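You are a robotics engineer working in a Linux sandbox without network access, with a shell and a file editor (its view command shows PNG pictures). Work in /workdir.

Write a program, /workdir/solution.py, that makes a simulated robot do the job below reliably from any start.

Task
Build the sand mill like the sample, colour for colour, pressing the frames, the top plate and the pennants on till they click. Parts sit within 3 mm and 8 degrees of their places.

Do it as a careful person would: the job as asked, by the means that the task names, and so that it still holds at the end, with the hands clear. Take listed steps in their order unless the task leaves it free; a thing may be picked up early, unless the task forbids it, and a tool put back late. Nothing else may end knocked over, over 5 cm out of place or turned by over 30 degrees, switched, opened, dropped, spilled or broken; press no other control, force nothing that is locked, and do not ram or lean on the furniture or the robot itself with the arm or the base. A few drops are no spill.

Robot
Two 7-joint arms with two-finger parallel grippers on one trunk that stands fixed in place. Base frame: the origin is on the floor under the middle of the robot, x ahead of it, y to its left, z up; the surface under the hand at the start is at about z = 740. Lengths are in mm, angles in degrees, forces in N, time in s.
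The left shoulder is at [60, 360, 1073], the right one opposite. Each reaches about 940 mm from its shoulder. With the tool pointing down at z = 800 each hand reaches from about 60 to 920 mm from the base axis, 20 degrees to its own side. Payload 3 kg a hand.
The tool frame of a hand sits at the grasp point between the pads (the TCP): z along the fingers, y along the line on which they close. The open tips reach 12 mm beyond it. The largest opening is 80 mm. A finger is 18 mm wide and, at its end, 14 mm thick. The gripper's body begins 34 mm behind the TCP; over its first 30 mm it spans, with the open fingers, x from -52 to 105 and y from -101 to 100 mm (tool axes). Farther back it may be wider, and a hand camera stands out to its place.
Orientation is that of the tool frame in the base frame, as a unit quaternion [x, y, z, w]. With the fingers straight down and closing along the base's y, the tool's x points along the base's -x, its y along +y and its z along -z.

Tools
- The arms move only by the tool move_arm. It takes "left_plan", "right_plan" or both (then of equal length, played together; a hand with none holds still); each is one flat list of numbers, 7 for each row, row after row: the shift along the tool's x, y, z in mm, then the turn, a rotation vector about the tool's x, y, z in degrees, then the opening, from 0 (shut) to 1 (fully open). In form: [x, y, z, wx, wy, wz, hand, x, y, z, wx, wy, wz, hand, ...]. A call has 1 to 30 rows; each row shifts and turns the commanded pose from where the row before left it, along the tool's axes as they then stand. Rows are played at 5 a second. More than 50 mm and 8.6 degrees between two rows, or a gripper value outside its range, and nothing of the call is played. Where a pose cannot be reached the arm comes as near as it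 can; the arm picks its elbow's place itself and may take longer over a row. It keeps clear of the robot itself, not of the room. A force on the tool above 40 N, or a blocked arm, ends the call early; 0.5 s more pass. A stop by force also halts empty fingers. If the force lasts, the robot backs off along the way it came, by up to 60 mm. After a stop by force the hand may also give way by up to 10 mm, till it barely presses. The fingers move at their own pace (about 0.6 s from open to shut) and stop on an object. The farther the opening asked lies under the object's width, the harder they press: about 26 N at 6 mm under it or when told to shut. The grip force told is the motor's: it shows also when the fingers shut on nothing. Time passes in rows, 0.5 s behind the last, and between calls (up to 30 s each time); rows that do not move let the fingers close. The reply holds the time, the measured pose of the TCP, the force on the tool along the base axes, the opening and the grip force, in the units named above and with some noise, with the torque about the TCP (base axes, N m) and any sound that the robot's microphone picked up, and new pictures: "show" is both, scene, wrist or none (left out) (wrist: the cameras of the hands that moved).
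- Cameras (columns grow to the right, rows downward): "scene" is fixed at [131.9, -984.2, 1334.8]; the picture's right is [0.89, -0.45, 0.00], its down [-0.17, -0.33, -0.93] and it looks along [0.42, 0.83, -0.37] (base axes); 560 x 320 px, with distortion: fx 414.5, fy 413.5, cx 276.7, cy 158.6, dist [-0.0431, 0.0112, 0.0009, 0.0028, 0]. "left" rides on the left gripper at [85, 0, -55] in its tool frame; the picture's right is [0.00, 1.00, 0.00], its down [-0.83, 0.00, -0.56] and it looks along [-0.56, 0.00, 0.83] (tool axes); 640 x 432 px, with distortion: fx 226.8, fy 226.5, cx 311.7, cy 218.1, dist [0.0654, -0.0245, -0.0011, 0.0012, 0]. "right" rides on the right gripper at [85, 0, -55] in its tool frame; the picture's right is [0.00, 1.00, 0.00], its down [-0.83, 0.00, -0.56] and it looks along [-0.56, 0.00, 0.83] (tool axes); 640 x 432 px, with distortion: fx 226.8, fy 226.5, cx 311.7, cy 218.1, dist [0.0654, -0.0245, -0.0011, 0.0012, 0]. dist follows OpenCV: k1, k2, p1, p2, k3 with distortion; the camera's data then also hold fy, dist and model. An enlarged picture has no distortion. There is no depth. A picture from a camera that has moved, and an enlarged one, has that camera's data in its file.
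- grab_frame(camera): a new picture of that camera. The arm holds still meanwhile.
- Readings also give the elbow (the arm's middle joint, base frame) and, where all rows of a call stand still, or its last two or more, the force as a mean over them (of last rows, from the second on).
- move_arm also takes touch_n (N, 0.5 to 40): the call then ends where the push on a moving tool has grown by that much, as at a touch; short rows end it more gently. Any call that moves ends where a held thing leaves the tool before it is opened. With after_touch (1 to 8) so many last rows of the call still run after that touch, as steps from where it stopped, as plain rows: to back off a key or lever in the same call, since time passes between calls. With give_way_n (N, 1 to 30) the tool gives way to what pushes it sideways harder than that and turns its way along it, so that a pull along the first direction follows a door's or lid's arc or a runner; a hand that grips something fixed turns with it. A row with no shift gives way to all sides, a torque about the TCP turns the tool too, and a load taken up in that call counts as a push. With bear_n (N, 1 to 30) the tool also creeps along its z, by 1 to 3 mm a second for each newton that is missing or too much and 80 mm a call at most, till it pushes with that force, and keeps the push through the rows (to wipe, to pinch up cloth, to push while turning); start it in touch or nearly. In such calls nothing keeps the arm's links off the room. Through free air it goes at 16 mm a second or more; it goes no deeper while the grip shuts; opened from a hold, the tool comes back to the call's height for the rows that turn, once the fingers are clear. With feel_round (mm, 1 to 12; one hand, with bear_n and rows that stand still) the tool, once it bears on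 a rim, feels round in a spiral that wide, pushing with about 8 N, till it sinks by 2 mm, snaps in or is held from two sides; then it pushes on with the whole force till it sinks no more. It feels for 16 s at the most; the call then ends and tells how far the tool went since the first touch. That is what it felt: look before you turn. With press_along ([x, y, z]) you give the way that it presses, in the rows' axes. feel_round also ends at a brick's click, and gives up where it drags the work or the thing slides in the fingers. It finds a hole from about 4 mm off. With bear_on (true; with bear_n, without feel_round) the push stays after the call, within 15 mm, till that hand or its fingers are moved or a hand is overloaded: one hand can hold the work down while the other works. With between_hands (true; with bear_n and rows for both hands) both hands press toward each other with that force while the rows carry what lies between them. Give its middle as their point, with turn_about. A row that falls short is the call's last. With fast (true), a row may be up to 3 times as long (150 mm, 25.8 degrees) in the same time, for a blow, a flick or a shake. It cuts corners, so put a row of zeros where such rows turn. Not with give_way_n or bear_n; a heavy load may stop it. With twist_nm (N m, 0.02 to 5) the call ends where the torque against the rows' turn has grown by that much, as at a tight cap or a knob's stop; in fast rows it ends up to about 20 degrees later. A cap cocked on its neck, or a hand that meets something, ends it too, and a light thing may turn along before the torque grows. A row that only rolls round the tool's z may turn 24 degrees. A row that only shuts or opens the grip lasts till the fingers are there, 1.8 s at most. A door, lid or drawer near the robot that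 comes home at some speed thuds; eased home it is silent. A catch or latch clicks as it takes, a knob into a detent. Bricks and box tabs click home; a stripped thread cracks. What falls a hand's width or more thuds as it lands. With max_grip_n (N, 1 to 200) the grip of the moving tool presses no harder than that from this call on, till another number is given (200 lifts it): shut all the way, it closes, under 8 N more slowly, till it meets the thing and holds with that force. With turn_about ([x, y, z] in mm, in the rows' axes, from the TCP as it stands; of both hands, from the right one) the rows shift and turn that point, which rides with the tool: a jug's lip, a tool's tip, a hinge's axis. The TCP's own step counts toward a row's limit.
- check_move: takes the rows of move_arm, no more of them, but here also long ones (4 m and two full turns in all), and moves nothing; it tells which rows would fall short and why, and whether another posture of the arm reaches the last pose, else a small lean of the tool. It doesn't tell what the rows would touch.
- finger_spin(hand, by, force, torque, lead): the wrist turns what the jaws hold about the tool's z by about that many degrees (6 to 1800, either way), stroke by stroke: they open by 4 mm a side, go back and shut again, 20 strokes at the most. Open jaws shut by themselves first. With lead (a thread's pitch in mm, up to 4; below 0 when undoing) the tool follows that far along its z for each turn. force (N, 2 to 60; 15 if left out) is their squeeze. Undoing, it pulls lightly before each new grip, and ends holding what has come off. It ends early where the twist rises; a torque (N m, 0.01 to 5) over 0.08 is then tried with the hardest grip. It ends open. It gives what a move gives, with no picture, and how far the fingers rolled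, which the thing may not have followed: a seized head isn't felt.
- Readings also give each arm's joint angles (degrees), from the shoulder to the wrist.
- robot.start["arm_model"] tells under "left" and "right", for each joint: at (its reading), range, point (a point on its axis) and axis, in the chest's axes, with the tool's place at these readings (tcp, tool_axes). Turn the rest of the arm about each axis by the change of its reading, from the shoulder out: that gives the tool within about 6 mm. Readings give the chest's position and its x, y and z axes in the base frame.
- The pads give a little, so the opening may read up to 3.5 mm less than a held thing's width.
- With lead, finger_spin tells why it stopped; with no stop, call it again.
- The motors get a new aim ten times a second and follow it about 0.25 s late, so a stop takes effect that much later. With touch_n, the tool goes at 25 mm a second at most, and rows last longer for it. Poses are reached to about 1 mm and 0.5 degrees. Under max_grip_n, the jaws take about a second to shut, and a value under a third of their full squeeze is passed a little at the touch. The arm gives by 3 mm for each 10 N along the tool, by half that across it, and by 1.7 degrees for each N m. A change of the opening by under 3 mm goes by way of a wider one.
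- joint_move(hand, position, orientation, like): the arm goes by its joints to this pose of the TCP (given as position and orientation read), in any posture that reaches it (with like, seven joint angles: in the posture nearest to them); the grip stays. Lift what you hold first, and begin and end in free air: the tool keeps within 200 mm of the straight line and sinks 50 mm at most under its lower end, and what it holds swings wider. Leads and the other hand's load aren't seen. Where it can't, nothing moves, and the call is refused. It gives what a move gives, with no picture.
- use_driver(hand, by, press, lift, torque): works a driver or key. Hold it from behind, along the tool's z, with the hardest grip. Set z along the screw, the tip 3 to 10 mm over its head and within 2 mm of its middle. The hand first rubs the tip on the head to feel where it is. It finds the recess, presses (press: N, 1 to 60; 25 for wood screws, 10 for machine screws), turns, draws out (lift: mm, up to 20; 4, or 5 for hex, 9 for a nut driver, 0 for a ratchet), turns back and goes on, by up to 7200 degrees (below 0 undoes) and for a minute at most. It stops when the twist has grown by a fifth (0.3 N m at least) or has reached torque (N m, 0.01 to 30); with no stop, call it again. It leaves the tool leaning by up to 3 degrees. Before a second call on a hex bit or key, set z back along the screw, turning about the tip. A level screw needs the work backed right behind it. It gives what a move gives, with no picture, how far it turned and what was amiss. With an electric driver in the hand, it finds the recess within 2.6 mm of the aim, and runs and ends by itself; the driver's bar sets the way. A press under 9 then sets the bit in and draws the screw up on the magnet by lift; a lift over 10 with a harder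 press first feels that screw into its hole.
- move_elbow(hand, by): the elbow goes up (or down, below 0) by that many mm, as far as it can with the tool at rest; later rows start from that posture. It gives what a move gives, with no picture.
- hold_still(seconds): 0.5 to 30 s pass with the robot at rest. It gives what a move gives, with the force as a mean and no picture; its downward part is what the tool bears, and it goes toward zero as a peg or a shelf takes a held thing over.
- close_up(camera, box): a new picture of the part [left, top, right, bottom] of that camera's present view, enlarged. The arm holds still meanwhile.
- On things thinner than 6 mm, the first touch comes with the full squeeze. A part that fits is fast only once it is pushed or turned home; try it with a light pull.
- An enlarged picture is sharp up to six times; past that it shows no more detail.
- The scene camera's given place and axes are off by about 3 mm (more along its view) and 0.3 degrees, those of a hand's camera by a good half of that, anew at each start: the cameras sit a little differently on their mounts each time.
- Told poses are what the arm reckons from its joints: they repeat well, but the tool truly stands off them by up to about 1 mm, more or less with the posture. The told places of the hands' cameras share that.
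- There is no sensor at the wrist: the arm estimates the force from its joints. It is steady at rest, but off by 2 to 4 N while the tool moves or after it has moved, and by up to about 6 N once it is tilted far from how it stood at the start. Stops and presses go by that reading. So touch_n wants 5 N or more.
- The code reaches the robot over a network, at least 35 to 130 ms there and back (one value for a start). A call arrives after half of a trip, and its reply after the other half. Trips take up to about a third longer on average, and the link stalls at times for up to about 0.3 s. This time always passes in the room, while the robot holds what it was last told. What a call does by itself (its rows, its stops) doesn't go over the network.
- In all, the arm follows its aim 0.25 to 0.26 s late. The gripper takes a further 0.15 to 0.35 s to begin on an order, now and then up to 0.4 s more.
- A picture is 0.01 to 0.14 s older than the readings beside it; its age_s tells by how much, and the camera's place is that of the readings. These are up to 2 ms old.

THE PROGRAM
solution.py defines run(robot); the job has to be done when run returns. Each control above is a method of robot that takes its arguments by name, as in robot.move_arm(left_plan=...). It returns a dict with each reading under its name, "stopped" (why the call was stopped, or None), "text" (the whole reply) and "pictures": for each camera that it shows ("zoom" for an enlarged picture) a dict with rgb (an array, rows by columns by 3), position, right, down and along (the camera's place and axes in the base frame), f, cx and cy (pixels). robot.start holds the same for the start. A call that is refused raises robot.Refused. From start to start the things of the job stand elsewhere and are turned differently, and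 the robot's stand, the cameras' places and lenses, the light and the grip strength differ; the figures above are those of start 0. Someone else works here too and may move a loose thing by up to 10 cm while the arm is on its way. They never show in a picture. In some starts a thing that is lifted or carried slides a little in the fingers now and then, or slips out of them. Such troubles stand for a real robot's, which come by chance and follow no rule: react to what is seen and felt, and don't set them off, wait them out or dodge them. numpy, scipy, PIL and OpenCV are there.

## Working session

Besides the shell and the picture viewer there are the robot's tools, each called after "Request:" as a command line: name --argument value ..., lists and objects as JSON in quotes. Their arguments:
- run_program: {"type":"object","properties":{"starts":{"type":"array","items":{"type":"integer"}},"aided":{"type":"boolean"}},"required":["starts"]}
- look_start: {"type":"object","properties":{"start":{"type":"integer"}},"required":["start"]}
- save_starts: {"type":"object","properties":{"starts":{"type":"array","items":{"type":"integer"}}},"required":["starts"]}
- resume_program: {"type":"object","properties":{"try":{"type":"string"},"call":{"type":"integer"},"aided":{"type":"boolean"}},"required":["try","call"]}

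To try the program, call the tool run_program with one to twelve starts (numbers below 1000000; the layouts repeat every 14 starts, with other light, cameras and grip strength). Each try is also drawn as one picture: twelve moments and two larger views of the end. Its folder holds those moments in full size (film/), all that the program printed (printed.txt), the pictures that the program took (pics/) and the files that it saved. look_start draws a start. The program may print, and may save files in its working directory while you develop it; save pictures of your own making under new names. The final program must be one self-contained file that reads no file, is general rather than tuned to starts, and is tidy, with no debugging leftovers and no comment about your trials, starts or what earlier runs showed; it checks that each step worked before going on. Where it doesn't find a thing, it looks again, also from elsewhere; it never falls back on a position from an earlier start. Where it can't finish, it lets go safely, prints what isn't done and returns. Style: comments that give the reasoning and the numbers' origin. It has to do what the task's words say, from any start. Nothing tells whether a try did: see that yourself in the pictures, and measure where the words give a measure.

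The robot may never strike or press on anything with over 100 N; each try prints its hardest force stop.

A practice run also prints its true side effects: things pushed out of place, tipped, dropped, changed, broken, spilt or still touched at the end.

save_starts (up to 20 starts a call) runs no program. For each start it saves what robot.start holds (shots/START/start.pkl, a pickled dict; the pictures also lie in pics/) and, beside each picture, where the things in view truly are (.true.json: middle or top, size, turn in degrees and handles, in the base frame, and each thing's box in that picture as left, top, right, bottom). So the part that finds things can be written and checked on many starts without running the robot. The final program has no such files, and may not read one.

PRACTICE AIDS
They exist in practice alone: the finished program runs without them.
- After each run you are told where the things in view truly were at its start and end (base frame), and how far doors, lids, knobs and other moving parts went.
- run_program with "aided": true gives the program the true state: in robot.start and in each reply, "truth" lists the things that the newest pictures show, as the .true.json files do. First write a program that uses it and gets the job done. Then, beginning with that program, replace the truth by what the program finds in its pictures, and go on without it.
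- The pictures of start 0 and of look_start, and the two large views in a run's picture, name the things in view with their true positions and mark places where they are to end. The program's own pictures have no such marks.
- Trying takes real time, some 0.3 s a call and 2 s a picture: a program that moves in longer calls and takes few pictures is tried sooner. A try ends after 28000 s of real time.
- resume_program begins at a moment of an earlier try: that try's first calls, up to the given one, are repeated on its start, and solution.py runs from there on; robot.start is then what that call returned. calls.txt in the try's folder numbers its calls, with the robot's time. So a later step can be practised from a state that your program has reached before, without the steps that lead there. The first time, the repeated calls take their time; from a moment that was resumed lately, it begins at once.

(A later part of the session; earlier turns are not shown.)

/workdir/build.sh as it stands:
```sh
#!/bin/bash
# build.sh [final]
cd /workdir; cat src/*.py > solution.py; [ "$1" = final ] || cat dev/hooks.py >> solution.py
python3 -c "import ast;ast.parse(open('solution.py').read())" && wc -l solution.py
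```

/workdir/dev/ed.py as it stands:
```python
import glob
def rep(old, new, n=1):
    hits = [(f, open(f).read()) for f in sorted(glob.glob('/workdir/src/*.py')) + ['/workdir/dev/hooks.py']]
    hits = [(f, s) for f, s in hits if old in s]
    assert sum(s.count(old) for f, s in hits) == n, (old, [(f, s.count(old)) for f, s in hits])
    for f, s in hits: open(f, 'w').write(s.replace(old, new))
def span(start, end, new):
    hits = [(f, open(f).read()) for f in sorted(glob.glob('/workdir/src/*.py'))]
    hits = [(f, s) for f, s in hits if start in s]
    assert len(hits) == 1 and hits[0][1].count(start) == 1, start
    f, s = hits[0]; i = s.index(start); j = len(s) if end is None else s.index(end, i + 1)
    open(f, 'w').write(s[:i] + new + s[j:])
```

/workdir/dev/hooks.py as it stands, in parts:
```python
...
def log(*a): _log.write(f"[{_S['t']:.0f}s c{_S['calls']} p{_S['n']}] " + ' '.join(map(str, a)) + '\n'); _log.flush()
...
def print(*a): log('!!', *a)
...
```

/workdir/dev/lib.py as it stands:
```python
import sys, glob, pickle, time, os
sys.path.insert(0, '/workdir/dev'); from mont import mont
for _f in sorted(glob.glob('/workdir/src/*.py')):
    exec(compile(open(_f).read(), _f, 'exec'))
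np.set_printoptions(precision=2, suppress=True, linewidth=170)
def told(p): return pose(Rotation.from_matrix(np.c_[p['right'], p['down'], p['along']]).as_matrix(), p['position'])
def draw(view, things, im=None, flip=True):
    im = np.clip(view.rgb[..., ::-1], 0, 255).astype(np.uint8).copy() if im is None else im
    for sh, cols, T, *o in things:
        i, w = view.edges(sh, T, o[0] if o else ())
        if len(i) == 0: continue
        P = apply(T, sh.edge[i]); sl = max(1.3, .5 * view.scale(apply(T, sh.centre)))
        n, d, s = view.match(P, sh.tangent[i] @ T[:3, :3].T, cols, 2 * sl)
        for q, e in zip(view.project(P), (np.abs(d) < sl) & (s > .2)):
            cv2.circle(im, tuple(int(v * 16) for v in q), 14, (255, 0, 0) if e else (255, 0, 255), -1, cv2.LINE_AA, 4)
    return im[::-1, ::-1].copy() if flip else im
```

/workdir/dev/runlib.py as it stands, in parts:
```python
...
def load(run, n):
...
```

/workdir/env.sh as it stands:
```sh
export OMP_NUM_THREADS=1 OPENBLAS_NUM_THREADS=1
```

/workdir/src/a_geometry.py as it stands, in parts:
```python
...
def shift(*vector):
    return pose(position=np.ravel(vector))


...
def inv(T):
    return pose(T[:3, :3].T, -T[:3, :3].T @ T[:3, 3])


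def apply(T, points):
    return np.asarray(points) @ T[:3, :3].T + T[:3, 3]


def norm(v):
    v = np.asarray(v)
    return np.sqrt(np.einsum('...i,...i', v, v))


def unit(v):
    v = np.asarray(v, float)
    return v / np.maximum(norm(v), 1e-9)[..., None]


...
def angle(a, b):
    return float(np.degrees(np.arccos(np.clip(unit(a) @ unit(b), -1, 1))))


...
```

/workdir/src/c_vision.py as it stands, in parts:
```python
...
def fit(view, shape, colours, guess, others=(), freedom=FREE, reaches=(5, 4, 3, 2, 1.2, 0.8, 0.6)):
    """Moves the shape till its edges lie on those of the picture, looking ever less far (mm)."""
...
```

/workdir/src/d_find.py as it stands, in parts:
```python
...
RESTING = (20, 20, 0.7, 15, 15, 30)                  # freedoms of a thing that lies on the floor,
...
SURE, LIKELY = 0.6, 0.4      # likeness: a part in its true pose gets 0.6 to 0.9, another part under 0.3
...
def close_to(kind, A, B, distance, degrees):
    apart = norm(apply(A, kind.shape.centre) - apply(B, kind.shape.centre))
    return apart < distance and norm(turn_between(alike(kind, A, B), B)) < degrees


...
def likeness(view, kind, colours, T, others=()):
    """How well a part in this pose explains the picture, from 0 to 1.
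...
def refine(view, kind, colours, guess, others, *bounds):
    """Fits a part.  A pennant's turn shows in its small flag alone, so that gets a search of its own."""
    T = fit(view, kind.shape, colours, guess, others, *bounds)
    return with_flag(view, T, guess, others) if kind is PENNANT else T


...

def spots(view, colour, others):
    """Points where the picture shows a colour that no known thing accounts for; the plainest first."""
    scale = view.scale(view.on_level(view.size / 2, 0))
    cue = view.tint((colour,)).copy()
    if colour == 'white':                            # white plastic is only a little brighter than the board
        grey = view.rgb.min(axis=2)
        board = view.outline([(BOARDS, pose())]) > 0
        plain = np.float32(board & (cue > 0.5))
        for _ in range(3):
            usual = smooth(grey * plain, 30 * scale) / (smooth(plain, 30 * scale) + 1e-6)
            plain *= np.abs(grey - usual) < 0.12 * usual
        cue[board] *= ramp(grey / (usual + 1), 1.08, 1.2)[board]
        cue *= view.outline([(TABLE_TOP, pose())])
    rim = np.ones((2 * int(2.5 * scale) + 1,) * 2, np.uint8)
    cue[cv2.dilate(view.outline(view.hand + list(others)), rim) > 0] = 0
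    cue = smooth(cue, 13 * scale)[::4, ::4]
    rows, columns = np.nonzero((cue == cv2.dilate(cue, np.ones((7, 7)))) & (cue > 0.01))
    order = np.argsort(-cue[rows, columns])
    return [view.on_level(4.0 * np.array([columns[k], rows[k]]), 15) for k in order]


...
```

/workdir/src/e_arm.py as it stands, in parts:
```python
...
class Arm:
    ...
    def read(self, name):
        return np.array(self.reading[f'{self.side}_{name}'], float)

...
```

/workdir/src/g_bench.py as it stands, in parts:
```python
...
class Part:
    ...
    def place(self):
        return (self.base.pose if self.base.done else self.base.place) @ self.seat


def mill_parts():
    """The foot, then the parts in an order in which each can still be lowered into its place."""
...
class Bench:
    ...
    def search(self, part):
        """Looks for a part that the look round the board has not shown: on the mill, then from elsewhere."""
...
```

```bash
cd /workdir && . ./env.sh && python3 - <<'EOF'
exec(open('dev/ed.py').read())
rep('''def spots(view, colour, others):''', '''def reconciled(kind, colours, sightings, others):
    """The pose that suits all these (view, pose), the newest first; None if the part has moved between them.

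    Where a part is perched on something, one picture may mistake its distance and even its tilt, but
    not its direction.  So its middle is where the lines of sight cross.
    """
    eyes = np.array([view.eye for view, _ in sightings])
    centres = np.array([apply(T, kind.shape.centre) for _, T in sightings])
    across = np.array([np.eye(3) - np.outer(ray, ray) for ray in unit(centres - eyes)])
    middle = np.linalg.solve(across.sum(axis=0), np.einsum('kij,kj->i', across, eyes))
    if norm(np.einsum('kij,kj->ki', across, middle - eyes)).max() > 2.5:
        return None
    options = []
    for centre, (_, guess) in zip(centres, sightings):
        T = refine(sightings[0][0], kind, colours, shift(middle - centre) @ guess, others, RESTING)
        scores = [likeness(view, kind, colours, fit(view, kind.shape, colours, T, others, (1, 1, 0.5, 1, 1, 1)), others)
                  for view, _ in sightings]
        if min(scores) > LIKELY:
            options.append((sum(scores), T))
    return max(options, key=first)[1] if options else None


def spots(view, colour, others):''')
EOF
./build.sh; cat > dev/recon.py <<'EOF'
exec(open('/workdir/dev/runlib.py').read())
import re
np.set_printoptions(precision=1, suppress=True)
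for run in sorted(sum((glob.glob(f'/workdir/runs/{a}*') for a in sys.argv[1:]), [])):
    S = collections.defaultdict(list)
    for line in open(run + '/log.txt'):
        m = re.search(r'p(\d+)\] +(measure|identify \[.*\] 12 ->) (\w+ (?:top )?\w+) \[([^\]]*)\]', line)
        h = re.search(r'p(\d+)\] +held d', line)
        if h:
            S[pickle.load(open(f'{run}/v{int(h[1]):03d}.pkl', 'rb'))['load'] + 1].clear()
        if not m: continue
        n = int(m[1]); pos = np.array(m[4].split(), float)
        try: e = pickle.load(open(f'{run}/v{n + 1:03d}.pkl', 'rb'))
        except Exception: continue
        d0 = pickle.load(open(f'{run}/v{n:03d}.pkl', 'rb'))
        ks = [k for k, T in enumerate(e['poses']) if T is not None and norm(T[:3, 3] - pos) < .2]
        if not ks: continue
        k = ks[0]; T = e['poses'][k]; p = mill_parts()[k]; kind = p.kind; c = apply(T, kind.shape.centre); eye = d0['camera'][:3, 3]
        P = d0['poses'][k]
        old = [s for s in S[k] if angle(s[2] - c, eye - c) > 12][:2]
        if m[2] == 'measure' and old and P is not None and not close_to(kind, T, P, 3, 5):
            v, d = load(run, n); t = time.time()
            R = reconciled(kind, p.colours, [(v, T)] + [(load(run, s[0])[0], s[1]) for s in old], d['things'](d['parts'][k]))
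            tr = [t for t in d['truth'] if t['name'].startswith(p.colours[-1]) and t['name'].endswith(kind.name)]
            def err(T):
                if T is None or not tr: return None
                e, t = min(((apply(T, kind.shape.centre) - apply(inv(d['work']), t['centre']), t) for t in tr), key=lambda x: norm(x[0]))
                return f"{norm(e):.1f}mm tilt {angle(T[:3,2],Z):.0f}/{t['tilt']:.0f}"
            print(run[-7:], n, p, len(old), err(T), '->', err(R), '%.1fs' % (time.time() - t))
            if R is not None: T = R
            else: old = []
        S[k] = [(n, T, eye)] + old
EOF
python3 dev/recon.py 046
```

```text
2520 solution.py
_start0 46 purple pail 1 6.3mm tilt 141/23 -> None 0.2s
_start0 54 purple pail 1 0.8mm tilt 23/23 -> None 0.0s
_start0 56 purple pail 1 6.5mm tilt 143/23 -> None 0.0s
_start3 55 purple pail 1 12.6mm tilt 0/0 -> 1.3mm tilt 0/0 0.2s
_start3 60 purple pail 1 1.0mm tilt 0/0 -> 0.6mm tilt 0/0 0.2s
```

```bash
cd /workdir && . ./env.sh && python3 - <<'EOF'
exec(open('dev/ed.py').read())
span('''def reconciled(kind''', '''def spots(view, colour, others):''', '''def reconciled(view, kind, colours, T, sightings, others):
    """The pose T, put right by those earlier (view, pose) that show the part in the same place.

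    Where a part is perched on something, one picture may mistake its distance and even its tilt, but
    hardly its direction.  So its middle is where two lines of sight cross.
    """
    best, centre = (LIKELY, T), apply(T, kind.shape.centre)
    for other, U in sightings:
        rays = unit(np.array([centre - view.eye, apply(U, kind.shape.centre) - other.eye]))
        reach = np.linalg.lstsq(rays.T * (1, -1), other.eye - view.eye, rcond=None)[0]
        here, there = (view.eye, other.eye) + reach[:, None] * rays
        for guess in (T, U) if angle(*rays) > 15 and norm(here - there) < 6 else ():
            P = refine(view, kind, colours, shift(here - apply(guess, kind.shape.centre)) @ guess, others, RESTING)
            Q = fit(other, kind.shape, colours, P, others, (3, 3, 3, 2, 2, 2))
            score = np.sqrt(likeness(view, kind, colours, P, others) * likeness(other, kind, colours, Q, others))
            print('    ', angle(*rays).round(), norm(here - there).round(1), 'tilt', angle(P[:3, 2], Z).round(), (Q-P)[:3,3], round(likeness(view, kind, colours, P, others),2), round(likeness(other, kind, colours, Q, others),2))
            best = max(best, (score, P), key=first)
    return best[1]


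''')
EOF
./build.sh; python3 - <<'EOF'
s=open('dev/recon.py').read()
s=s.replace("old = [s for s in S[k] if angle(s[2] - c, eye - c) > 12][:2]","old = S[k][:3]")
s=s.replace("reconciled(kind, p.colours, [(v, T)] + [(load(run, s[0])[0], s[1]) for s in old]","reconciled(v, kind, p.colours, T, [(load(run, s[0])[0], s[1]) for s in old]")
s=s.replace("        if not m: continue","        if not m or m[2] != 'measure' and float(line.split(m[3])[1].split()[0]) < .4: continue")
s=s.replace(r"(\w+ (?:top )?\w+) \[([^\]]*)\]",r"(\w+ (?:top )?\w+) (?:[\d.]+ )?\[([^\]]*)\]")
open('dev/recon.py','w').write(s)
EOF
python3 dev/recon.py 046_start0 046_start1 046_start3
```

```text
2518 solution.pyTraceback (most recent call last):
  File "/workdir/dev/recon.py", line 23, in <module>
    R = reconciled(v, kind, p.colours, T, [(load(run, s[0])[0], s[1]) for s in old], d['things'](d['parts'][k]))
  File "/workdir/src/d_find.py", line 235, in reconciled
    print('    ', angle(*rays).round(), norm(here - there).round(1), 'tilt', angle(P[:3, 2], Z).round(), (Q-P)[:3,3], round(likeness(view, kind, colours, P, others),2), round(likeness(other, kind, colours, Q, others),2))
                  ^^^^^^^^^^^^^^^^^^
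AttributeError: 'float' object has no attribute 'round'
```

```bash
cd /workdir && . ./env.sh && sed -i "s/angle(\*rays).round()/round(angle(*rays))/; s/angle(P\[:3, 2\], Z).round()/round(angle(P[:3, 2], Z))/" src/d_find.py && python3 dev/recon.py 046_start0 046_start1 046_start3
```

```text
     67 2.5 tilt 24 [-1.  -2.1 -0.7] 0.49 0.52
     67 2.5 tilt 24 [-1.  -2.  -0.6] 0.48 0.52
_start0 44 purple pail 1 6.2mm tilt 21/23 -> 3.3mm tilt 24/23 0.2s
     67 5.1 tilt 141 [-1.1  0.5  0.2] 0.53 0.06
     67 5.1 tilt 26 [-2.7 -0.6 -3.7] 0.53 0.22
_start0 46 purple pail 2 6.3mm tilt 141/23 -> 6.3mm tilt 141/23 0.2s
_start0 48 red frame 1 2.2mm tilt 0/0 -> 2.2mm tilt 0/0 0.0s
     82 5.1 tilt 23 [ 0.1 -3.2  0.6] 0.68 0.54
     82 5.1 tilt 134 [1.8 0.9 0.8] 0.29 0.0
     18 0.2 tilt 23 [ 0.1 -0.3 -0. ] 0.67 0.6
     18 0.2 tilt 23 [ 0.2 -0.2  0.1] 0.65 0.58
     82 4.1 tilt 23 [-0.6 -1.3  1. ] 0.65 0.51
     82 4.1 tilt 23 [-0.6 -1.5  1.4] 0.62 0.5
_start0 54 purple pail 3 0.8mm tilt 23/23 -> 0.8mm tilt 23/23 0.7s
     82 5.5 tilt 145 [-1.6  2.1  0.2] 0.61 0.1
     82 5.5 tilt 27 [-6.3  0.4 -0.4] 0.52 0.35
     67 5.5 tilt 145 [-1.2 -0.4 -1.9] 0.59 0.04
     67 5.5 tilt 27 [-2.2  1.1 -3.1] 0.54 0.16
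_start0 56 purple pail 3 6.5mm tilt 143/23 -> 4.5mm tilt 27/23 0.4s
     91 3.6 tilt 141 [ 0.6  2.  -0.8] 0.58 0.07
     91 3.6 tilt 30 [-3.1 -1.   1.3] 0.38 0.23
_start0 60 purple pail 3 6.4mm tilt 141/23 -> 6.4mm tilt 141/23 0.2s
     82 1.2 tilt 26 [-2.1 -0.2  0.3] 0.46 0.65
     82 1.2 tilt 23 [ 0.3  1.3 -0.1] 0.66 0.69
_start0 66 purple pail 3 6.3mm tilt 27/23 -> 1.1mm tilt 23/23 0.3s
     73 1.2 tilt 0 [-1.8 -0.7  0.7] 0.7 0.47
     73 1.2 tilt 0 [-1.8 -0.7  0.7] 0.7 0.47
_start1 47 purple pail 1 0.8mm tilt 0/0 -> 1.1mm tilt 0/0 0.2s
     50 0.4 tilt 20 [ 0.4 -0.7 -0.2] 0.65 0.6
     50 0.4 tilt 20 [ 0.4 -0.7 -0.2] 0.65 0.6
_start3 32 white pan 1 1.0mm tilt 20/20 -> 0.9mm tilt 20/20 0.2s
     94 0.2 tilt 5 [ 1.  -0.1  2.1] 0.55 0.49
     94 0.2 tilt 6 [ 1.2 -0.1  2. ] 0.58 0.49
_start3 53 purple pail 1 16.0mm tilt 0/0 -> 3.3mm tilt 6/0 0.3s
     61 0.9 tilt 0 [ 0.4  1.2 -0.9] 0.61 0.6
     61 0.9 tilt 0 [-1.2  0.9 -2.2] 0.59 0.53
     48 0.6 tilt 0 [-1.4  0.   0. ] 0.6 0.5
     48 0.6 tilt 0 [-1.4 -0.   0. ] 0.6 0.5
_start3 55 purple pail 2 12.6mm tilt 0/0 -> 2.2mm tilt 0/0 0.4s
     59 0.1 tilt 0 [-0.8 -1.7  1.8] 0.6 0.6
     59 0.1 tilt 0 [-0.8 -1.7  1.7] 0.59 0.6
     92 1.2 tilt 0 [-1.8 -0.9  0.4] 0.6 0.49
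     92 1.2 tilt 0 [-1.6 -0.9  0.3] 0.59 0.5
_start3 60 purple pail 3 1.0mm tilt 0/0 -> 0.6mm tilt 0/0 0.4s
_start3 161 yellow hopper 1 1.7mm tilt 75/75 -> 1.7mm tilt 75/75 0.0s
_start3 162 green sieve 2 2.1mm tilt 0/0 -> 2.1mm tilt 0/0 0.0s
```

```bash
cd /workdir && . ./env.sh && python3 - <<'EOF'
exec(open('dev/ed.py').read())
span('''    best, centre = (LIKELY, T), apply''', '''def spots(view, colour, others):''', '''    best, least = (LIKELY, T), likeness(view, kind, colours, T, others) - 0.15
    for other, U in sightings:
        centres = np.array([apply(P, kind.shape.centre) for P in (T, U)])
        rays = unit(centres - (view.eye, other.eye))
        reach = np.linalg.lstsq(rays.T * (1, -1), other.eye - view.eye, rcond=None)[0]
        here, there = (view.eye, other.eye) + reach[:, None] * rays
        if angle(*rays) < 15 or norm(here - there) > 8:
            continue
        for guess in (shift(here - centres[0]) @ T, shift(here - centres[1]) @ U, U):
            P = refine(view, kind, colours, guess, others, RESTING)
            Q = fit(other, kind.shape, colours, P, others, (3, 3, 3, 2, 2, 2))
            scores = likeness(view, kind, colours, P, others), likeness(other, kind, colours, Q, others)
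            if scores[0] > least:
                best = max(best, (min(scores) - 0.01 * norm((P - Q)[:3, 3]), P), key=first)
    return best[1]


''')
EOF
./build.sh; python3 dev/recon.py 046; ls runs | cut -c1-3 | uniq -c | tr '\n' ' '; grep -l "err\[" runs/03*/log.txt | cut -c6-8 | uniq -c
```

```text
2521 solution.py
_start0 44 purple pail 1 6.2mm tilt 21/23 -> 3.3mm tilt 24/23 0.4s
_start0 46 purple pail 2 6.3mm tilt 141/23 -> 3.9mm tilt 23/23 0.4s
_start0 48 red frame 1 2.2mm tilt 0/0 -> 2.2mm tilt 0/0 0.1s
_start0 54 purple pail 3 0.8mm tilt 23/23 -> 0.8mm tilt 23/23 0.9s
_start0 56 purple pail 3 6.5mm tilt 143/23 -> 1.4mm tilt 23/23 0.4s
_start0 60 purple pail 3 6.4mm tilt 141/23 -> 1.4mm tilt 23/23 0.3s
_start0 66 purple pail 3 6.3mm tilt 27/23 -> 1.1mm tilt 23/23 0.3s
_start1 47 purple pail 1 0.8mm tilt 0/0 -> 1.1mm tilt 0/0 0.2s
_start2 223 white top plate 3 925.0mm tilt 100/0 -> 925.0mm tilt 100/0 0.1s
_start3 32 white pan 1 1.0mm tilt 20/20 -> 0.8mm tilt 20/20 0.2s
_start3 53 purple pail 1 16.0mm tilt 0/0 -> 3.3mm tilt 6/0 0.3s
_start3 55 purple pail 2 12.6mm tilt 0/0 -> 2.2mm tilt 0/0 0.4s
_start3 60 purple pail 3 1.0mm tilt 0/0 -> 1.1mm tilt 0/0 0.5s
_start3 161 yellow hopper 1 1.7mm tilt 75/75 -> 1.7mm tilt 75/75 0.1s
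_start3 162 green sieve 2 2.1mm tilt 0/0 -> 2.1mm tilt 0/0 0.1s
_start6 42 pink wheel 1 0.4mm tilt 9/9 -> 0.4mm tilt 9/9 0.0s
_start6 43 orange wheel 1 0.5mm tilt 4/9 -> 2.6mm tilt 9/9 0.3s
      1 002       1 003      12 004       1 005      10 006       1 007       1 008       1 009       1 010       1 011       3 012       6 013       1 014       1 015       1 016       1 017       1 018       1 019       1 020       3 021       1 022       6 023       1 024       1 025       7 026       4 027       1 028       6 029       6 030       8 031       8 032      12 033      12 034       1 035       4 036       2 037       4 038      12 039      12 040       1 041      12 042      12 043       1 044       1 045       8 046       6 030
      8 031
      8 032
     12 033
     12 034
      4 036
      2 037
      4 038
     12 039
```

```bash
cd /workdir && . ./env.sh && python3 dev/recon.py 032 033 034 036 038 039 | awk '{a=$0; sub(/.* [0-9] /,"",a); split(a,b," -> "); split(b[2],c," "); split(b[1],d," "); if (d[1]!=c[1] || d[1]+0>3) print}' | cut -c1-90
```

```text
start54 92 purple pail 1 18.1mm tilt 0/0 -> 18.1mm tilt 0/0 0.2s
start54 99 purple pail 2 18.6mm tilt 0/0 -> 18.6mm tilt 0/0 0.4s
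start54 118 purple pail 3 1.8mm tilt 2/0 -> 2.0mm tilt 2/0 0.5s
start54 129 white pan 2 154.1mm tilt 50/4 -> 154.1mm tilt 50/4 0.2s
start54 131 white pan 3 161.6mm tilt 136/4 -> 161.6mm tilt 136/4 0.2s
start54 180 white pan 3 293.0mm tilt 45/4 -> 293.0mm tilt 45/4 0.1s
start54 182 white pan 3 270.1mm tilt 57/4 -> 270.1mm tilt 57/4 0.1s
start54 209 purple pail 3 9.0mm tilt 4/4 -> 3.1mm tilt 4/4 0.4s
start54 211 purple pail 3 12.4mm tilt 7/4 -> 2.3mm tilt 8/4 0.4s
start54 216 red pennant 3 2.2mm tilt 0/0 -> 2.8mm tilt 0/0 0.6s
start54 223 purple pail 3 9.1mm tilt 150/2 -> 9.1mm tilt 150/2 0.4s
start54 225 purple pail 3 8.2mm tilt 5/2 -> 4.9mm tilt 5/2 0.2s
start54 278 red frame 1 1.8mm tilt 0/0 -> 2.6mm tilt 0/0 0.4s
start54 296 yellow hopper 1 2.5mm tilt 0/0 -> 2.0mm tilt 0/0 0.3s
start54 322 yellow hopper 2 1.2mm tilt 0/0 -> 1.4mm tilt 0/0 0.5s
start54 373 orange wheel 3 2.3mm tilt 155/99 -> 2.4mm tilt 155/99 0.3s
start59 32 white pan 1 0.7mm tilt 19/20 -> 0.8mm tilt 19/20 0.2s
start63 63 white pan 1 279.1mm tilt 59/20 -> 279.1mm tilt 59/20 0.2s
start63 65 white pan 2 275.4mm tilt 136/20 -> 275.4mm tilt 136/20 0.3s
start63 69 white pan 3 278.6mm tilt 122/20 -> 278.6mm tilt 122/20 0.4s
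start64 31 purple pail 1 1.4mm tilt 86/86 -> 2.4mm tilt 86/86 0.2s
start59 25 red pennant 1 4.5mm tilt 0/0 -> 4.4mm tilt 0/0 0.5s
start67 50 purple pail 1 0.4mm tilt 0/0 -> 1.5mm tilt 0/0 0.2s
start69 30 orange wheel 1 1.6mm tilt 9/3 -> 1.4mm tilt 3/3 0.2s
tart103 48 red frame 1 1.0mm tilt 0/0 -> 1.9mm tilt 0/0 0.4s
tart103 101 blue frame 2 2.6mm tilt 18/18 -> 2.4mm tilt 18/18 0.7s
start75 77 orange wheel 2 0.7mm tilt 2/2 -> 1.2mm tilt 2/2 0.5s
start75 82 red pennant 3 0.4mm tilt 0/0 -> 7.2mm tilt 1/0 0.9s
start75 117 green sieve 3 2.7mm tilt 0/0 -> 2.8mm tilt 0/0 0.3s
start75 120 red pennant 3 2.4mm tilt 0/0 -> 3.9mm tilt 0/0 1.0s
tart107 79 red pennant 2 1.0mm tilt 0/0 -> 5.5mm tilt 0/0 0.4s
tart114 45 red frame 1 2.2mm tilt 0/0 -> 2.1mm tilt 0/0 0.4s
tart114 46 red pennant 1 3.2mm tilt 0/0 -> 6.6mm tilt 1/0 0.5s
tart114 64 blue frame 2 2.3mm tilt 0/0 -> 2.1mm tilt 0/0 0.7s
tart114 68 red frame 2 2.7mm tilt 0/0 -> 2.8mm tilt 0/0 0.5s
tart114 69 red pennant 2 3.5mm tilt 0/0 -> 7.5mm tilt 1/0 0.4s
```

```bash
cd /workdir && ls && wc -l src/*.py && cat src/d_find.py
```

```text
build.sh
dev
env.sh
pics
runs
shots
solution.py
solution_043.py
src
start0
   241 src/a_geometry.py
   153 src/b_parts.py
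   236 src/c_vision.py
   265 src/d_find.py
   308 src/e_arm.py
   320 src/f_plan.py
   331 src/g_bench.py
   573 src/h_job.py
  2427 total


# ----------------------------------------------------------------------------------------------
# Finding the parts
# ----------------------------------------------------------------------------------------------

RESTING = (20, 20, 0.7, 15, 15, 30)                  # freedoms of a thing that lies on the floor,
STANDING = (20, 20, 0.3, 0.05, 0.05, 30)             # that stands flat on it
ROLLING = (20, 20, 0.3, 0.5, 0.5, 30)                # and of a wheel with its axle level
UNMOVED = (0.25, 0.25, 0.25, 0.3, 0.3, 3)            # of a thing that is thought to be where it was
UPRIGHT = [(0,), (15, 30)]                           # tilts to look for, in groups
TOPPLED = [(45, 60, 75, 90, 105), (120, 135, 150, 165, 180)]
SURE, LIKELY = 0.6, 0.4      # likeness: a part in its true pose gets 0.6 to 0.9, another part under 0.3


def first(pair):
    return pair[0]


def attitudes(kind, tilts):
    """Rotations, some 15 degrees apart, of a part whose z axis is tilted by these angles."""
    if kind is WHEEL:                                # it rolls, so there the axle's slope counts
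        return [(turn(Z, yaw) @ turn(Y, tilt) @ turn(X, roll))[:3, :3] for tilt in tilts if tilt <= 90
                for yaw in range(0, 360 if tilt else 180, 12) for roll in (0, 20, 40)]
    spins = [0] if kind.axis is not None else range(0, 360 // len(kind.likes),
                                                     24 if kind is PENNANT else 10)
    rotations = []
    for tilt in tilts:
        for way in np.linspace(0, 360, max(1, round(30 * np.sin(np.radians(tilt)))), endpoint=False):
            lean = turn(turn(Z, way)[:3, 0], tilt)
            rotations += [(lean @ turn(Z, spin))[:3, :3] for spin in spins]
    return rotations


def alike(kind, T, reference):
    """Of the poses in which the part looks the same as in T, the one nearest to the reference."""
    options = [T @ L for L in kind.likes]
    if kind.axis is not None:
        axis = reference[:3, :3] @ kind.axis
        options = [pose((swing(axis, P[:3, :3] @ kind.axis) @ reference)[:3, :3], T[:3, 3])
                   for P in options]
    return min(options, key=lambda P: norm(turn_between(reference, P)))


def close_to(kind, A, B, distance, degrees):
    apart = norm(apply(A, kind.shape.centre) - apply(B, kind.shape.centre))
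    return apart < distance and norm(turn_between(alike(kind, A, B), B)) < degrees


def gap_below(kind, T):
    """How far the part is above the board or the table (below zero: sunk into them)."""
    points = apply(T, kind.shape.points)
    return float((points[:, 2] - floor_z(points, -2)).min())


def lean_of(kind, T):
    return abs(90 - angle(T[:3, 0], Z)) if kind is WHEEL else angle(T[:3, 2], Z)


def levelled(kind, T):
    """The part turned upright about its middle; a wheel, till its axle is level."""
    axis, level = (T[:3, 0], unit(T[:3, 0] * (1, 1, 0))) if kind is WHEEL else (T[:3, 2], Z)
    return about(apply(T, kind.shape.centre), swing(axis, level)) @ T


def landed(kind, T, eye):
    """The part slid along the line of sight till it rests on the floor."""
    ray = unit(apply(T, kind.shape.centre) - eye)
    low, high = -90, 90
    for _ in range(10):
        middle = (low + high) / 2
        low, high = (middle, high) if gap_below(kind, shift(middle * ray) @ T) > 0 else (low, middle)
    return shift(low * ray) @ T


def colours_shown(view, kind, colours, T, others):
    """Whether each of the part's colours is where it belongs, from 0 to 1."""
    points, score = apply(T, kind.shape.points), 1.0
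    seen = view.in_sight(points, [*others, (kind.shape, T)] if kind is PENNANT else others)
    for k, colour in enumerate(colours):
        pixels = view.project(points[seen & (kind.paint == k)])
        if len(pixels):
            tint = cv2.dilate(view.tint(('flag' if k else colour,)), np.ones((3, 3), np.uint8))
            score *= ramp(sample(tint, pixels[None]).mean(), 0.1, 0.4 if k else 0.75)
        else:
            score *= 0.3
    return score


def likeness(view, kind, colours, T, others=()):
    """How well a part in this pose explains the picture, from 0 to 1.

    Its edges and its colours must be there, and there should be no other strong edges within its
    outline, nor more of its colour right outside.
    """
    shape = kind.shape
    score = support(view, shape, colours, T, others)
    if not score:
        return 0.0
    score *= colours_shown(view, kind, colours, T, others)
    centre = apply(T, shape.centre)
    rim = np.ones((2 * int(max(2, view.scale(centre))) + 1,) * 2, np.uint8)
    offsets = [(thing, apply(thing[1], thing[0].centre) - view.eye) for thing in list(others)]
    nearby = [(thing, offset) for thing, offset in offsets
              if norm(np.cross(unit(centre - view.eye), offset)) < thing[0].radius + shape.radius]
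    in_front = [thing for thing, offset in nearby if norm(offset) < norm(centre - view.eye)]
    mask = view.outline([(shape, T)])
    within = mask > cv2.dilate(view.outline(view.hand + in_front), rim)
    known = mask | view.outline(view.hand + [thing for thing, _ in nearby])
    around = cv2.dilate(mask, rim, iterations=3) > cv2.dilate(known, rim)
    if 'white' not in colours and around.any():
        score *= 1 - min(1, 2 * view.tint(colours)[around].mean())
    drawn = np.zeros_like(mask)
    index = shape.edges_seen(apply(inv(T), view.eye))[0]
    half = shape.tangent[index] * shape.length[index, None] / 2
    lines = view.project(apply(T, np.stack([shape.edge[index] - half, shape.edge[index] + half], 1)))
    cv2.polylines(drawn, np.round(lines).astype(np.int32), False, 1, len(rim) + 1)
    strong = view.strength(np.hypot(*(norm(s[within]) for s in view.slopes))) ** 4
    stray = strong[drawn[within] == 0].sum() / (strong.sum() + 0.03 * within.sum() + 1)
    return float(score * (1 - 0.7 * stray))


def mostly_seen(view, shape, T, others):
    return view.edges(shape, T, others)[1].sum() > 0.6 * view.edges(shape, T)[1].sum()


def shows_all_round(view, shape, colours, T, others):
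    """The straight edges of the board can pass for a side or two of a white part, but not for all."""
    if not mostly_seen(view, shape, T, others):
        return False
    index, weight = view.edges(shape, T, others)
    shown, pixels = edges_shown(view, shape, colours, T, index), view.project(apply(T, shape.edge[index]))
    thirds = [np.argsort(side * pixels @ way[:2])[:len(index) // 3] for way in all_round(45) for side in SIDES]
    return all(np.average(shown[k], weights=weight[k]) > 0.45 for k in thirds)


def outshines(view, shape, T, others):
    """White plastic is 1.3 times as bright as what is round it, or tops out; a patch of board, up to 1.2 times."""
    rim = np.ones((2 * int(2 * view.scale(apply(T, shape.centre))) + 1,) * 2, np.uint8)
    mask, grey = view.outline([(shape, T)]), view.rgb.min(axis=2)
    within = grey[mask > view.outline(view.hand)]
    around = grey[cv2.dilate(mask, rim, iterations=5) > cv2.dilate(mask | view.outline(view.hand + others), rim)]
    if not len(within) or not len(around):
        return False
    within, around = np.percentile(within, 75), np.percentile(around, 75)
    return within > np.clip(0.97 * view.full.min(), 1.05 * around, 1.24 * around)


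def best_fits(view, shape, colours, guesses, others, *bounds):
    fits = [fit(view, shape, colours, T, others, *bounds) for T in guesses]
    return sorted(fits, key=lambda T: -(support(view, shape, colours, T, others) or 0))


def flag_shown(view, T, others):
    """Evidence for a pennant's flag in this pose: the mm of its outline that show, less those that do not."""
    eye = apply(inv(T), view.eye)
    index, contour = FLAG.edges_seen(eye)
    index = index[contour & (FLAG.edge[index, 0] > 5)]
    index = index[view.in_sight(apply(T, FLAG.edge[index]), [*others, (BESIDE_MAST, T)])]
    if not len(index):
        return 0.0
    outward = unit(np.cross(FLAG.tangent[index], eye - FLAG.edge[index]))
    outward *= np.sign(dot(outward, (FLAG.face_a + FLAG.face_b)[index]))[:, None]
    within, without = sample(view.tint(('flag',)),
                             [view.project(apply(T, FLAG.edge[index] + 0.6 * side * outward)) for side in SIDES])
    return (2 * edges_shown(view, FLAG, ('white', 'flag'), T, index) - 1 + within - without).sum()


def with_flag(view, T, guess, others):
    """A pennant's pose, turned about its mast as in the guess unless the picture clearly shows another turn."""
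    T = pose((swing(guess[:3, 2], T[:3, 2]) @ guess)[:3, :3], T[:3, 3])
    return max(((flag_shown(view, T @ turn(Z, spin), others) - 2 * min(abs(spin), 6), T @ turn(Z, spin))
                for spin in np.linspace(-42, 42, 57)), key=first)[1]


def refine(view, kind, colours, guess, others, *bounds):
    """Fits a part.  A pennant's turn shows in its small flag alone, so that gets a search of its own."""
    T = fit(view, kind.shape, colours, guess, others, *bounds)
    return with_flag(view, T, guess, others) if kind is PENNANT else T


def fit_seated(view, kind, colours, T, others):
    """Fits a part in its seat, where its height is known.  A pennant may have turned, a wheel rolled and slid."""
    if kind is PENNANT:
        return refine(view, kind, colours, T, others, (1, 1, 0.3, 0.5, 0.5, 10))
    guesses = [T @ shift(x * X) @ turn(X, roll) for x in (0, -2, 2) for roll in (0, 15, 30, 45)]
    return best_fits(view, kind.shape, colours, guesses if kind is WHEEL else [T], others, (5, 5, 0.7, 5, 5, 5))[0]


def settle(view, kind, colours, T, others):
    """Refines a loose part's pose.  One picture tells little of distance and tilt, so poses in
    which it rests on the floor, or even stands flat, are tried as well and are favoured."""
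    fine = (2, 1.2, 0.8, 0.6, 0.6)
    resting = refine(view, kind, colours, landed(kind, T, view.eye), others, RESTING, fine)
    options = [(-0.06, refine(view, kind, colours, T, others, FREE, fine)), (0, resting)]
    if lean_of(kind, resting) < 15:
        flat = landed(kind, levelled(kind, resting), view.eye)
        options.append((0.04, refine(view, kind, colours, flat, others,
                                     ROLLING if kind is WHEEL else STANDING, (3, *fine))))
    return max(((likeness(view, kind, colours, P, others) + favour
                 + 0.03 * min(0, gap_below(kind, P) + 4), P) for favour, P in options), key=first)


def recognise(view, kind, colours, near, others, tilts, reach):
    """The likeness and the best pose of such a part near this point."""
    best = (0.0, None)
    for group in tilts:
        guesses = sweep(view, kind.shape, colours, near, attitudes(kind, group), reach)
        tried = []
        for T in best_fits(view, kind.shape, colours, guesses[:3 + 2 * len(group)], ()):
            if len(tried) < 2 and not any(close_to(kind, T, U, 4, 10) for U in tried):
                tried.append(T)
                best = max(best, settle(view, kind, colours, T, others), key=first)
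    if kind is PLATE and best[0] > LIKELY:           # turned over, it differs by no more than its two pegs
        over = best[1] @ about(5 * Z, turn(X, 180))
        best = max(best, settle(view, kind, colours, over, others), key=first)
    return best


def reconciled(view, kind, colours, T, sightings, others):
    """The pose T, put right by those earlier (view, pose) that show the part in the same place.

    Where a part is perched on something, one picture may mistake its distance and even its tilt, but
    hardly its direction.  So its middle is where two lines of sight cross.
    """
    best, least = (LIKELY, T), likeness(view, kind, colours, T, others) - 0.15
    for other, U in sightings:
        centres = np.array([apply(P, kind.shape.centre) for P in (T, U)])
        rays = unit(centres - (view.eye, other.eye))
        reach = np.linalg.lstsq(rays.T * (1, -1), other.eye - view.eye, rcond=None)[0]
        here, there = (view.eye, other.eye) + reach[:, None] * rays
        if angle(*rays) < 15 or norm(here - there) > 8:
            continue
        for guess in (shift(here - centres[0]) @ T, shift(here - centres[1]) @ U, U):
            P = refine(view, kind, colours, guess, others, RESTING)
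            Q = fit(other, kind.shape, colours, P, others, (3, 3, 3, 2, 2, 2))
            scores = likeness(view, kind, colours, P, others), likeness(other, kind, colours, Q, others)
            if scores[0] > least:
                best = max(best, (min(scores) - 0.01 * norm((P - Q)[:3, 3]), P), key=first)
    return best[1]


def spots(view, colour, others):
    """Points where the picture shows a colour that no known thing accounts for; the plainest first."""
    scale = view.scale(view.on_level(view.size / 2, 0))
    cue = view.tint((colour,)).copy()
    if colour == 'white':                            # white plastic is only a little brighter than the board
        grey = view.rgb.min(axis=2)
        board = view.outline([(BOARDS, pose())]) > 0
        plain = np.float32(board & (cue > 0.5))
        for _ in range(3):
            usual = smooth(grey * plain, 30 * scale) / (smooth(plain, 30 * scale) + 1e-6)
            plain *= np.abs(grey - usual) < 0.12 * usual
        cue[board] *= ramp(grey / (usual + 1), 1.08, 1.2)[board]
        cue *= view.outline([(TABLE_TOP, pose())])
    rim = np.ones((2 * int(2.5 * scale) + 1,) * 2, np.uint8)
    cue[cv2.dilate(view.outline(view.hand + list(others)), rim) > 0] = 0
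    cue = smooth(cue, 13 * scale)[::4, ::4]
    rows, columns = np.nonzero((cue == cv2.dilate(cue, np.ones((7, 7)))) & (cue > 0.01))
    order = np.argsort(-cue[rows, columns])
    return [view.on_level(4.0 * np.array([columns[k], rows[k]]), 15) for k in order]


def on_table(point):
    return (point[:2] > TABLE[0] - 20).all() and point[1] < TABLE[1, 1] + 50
```

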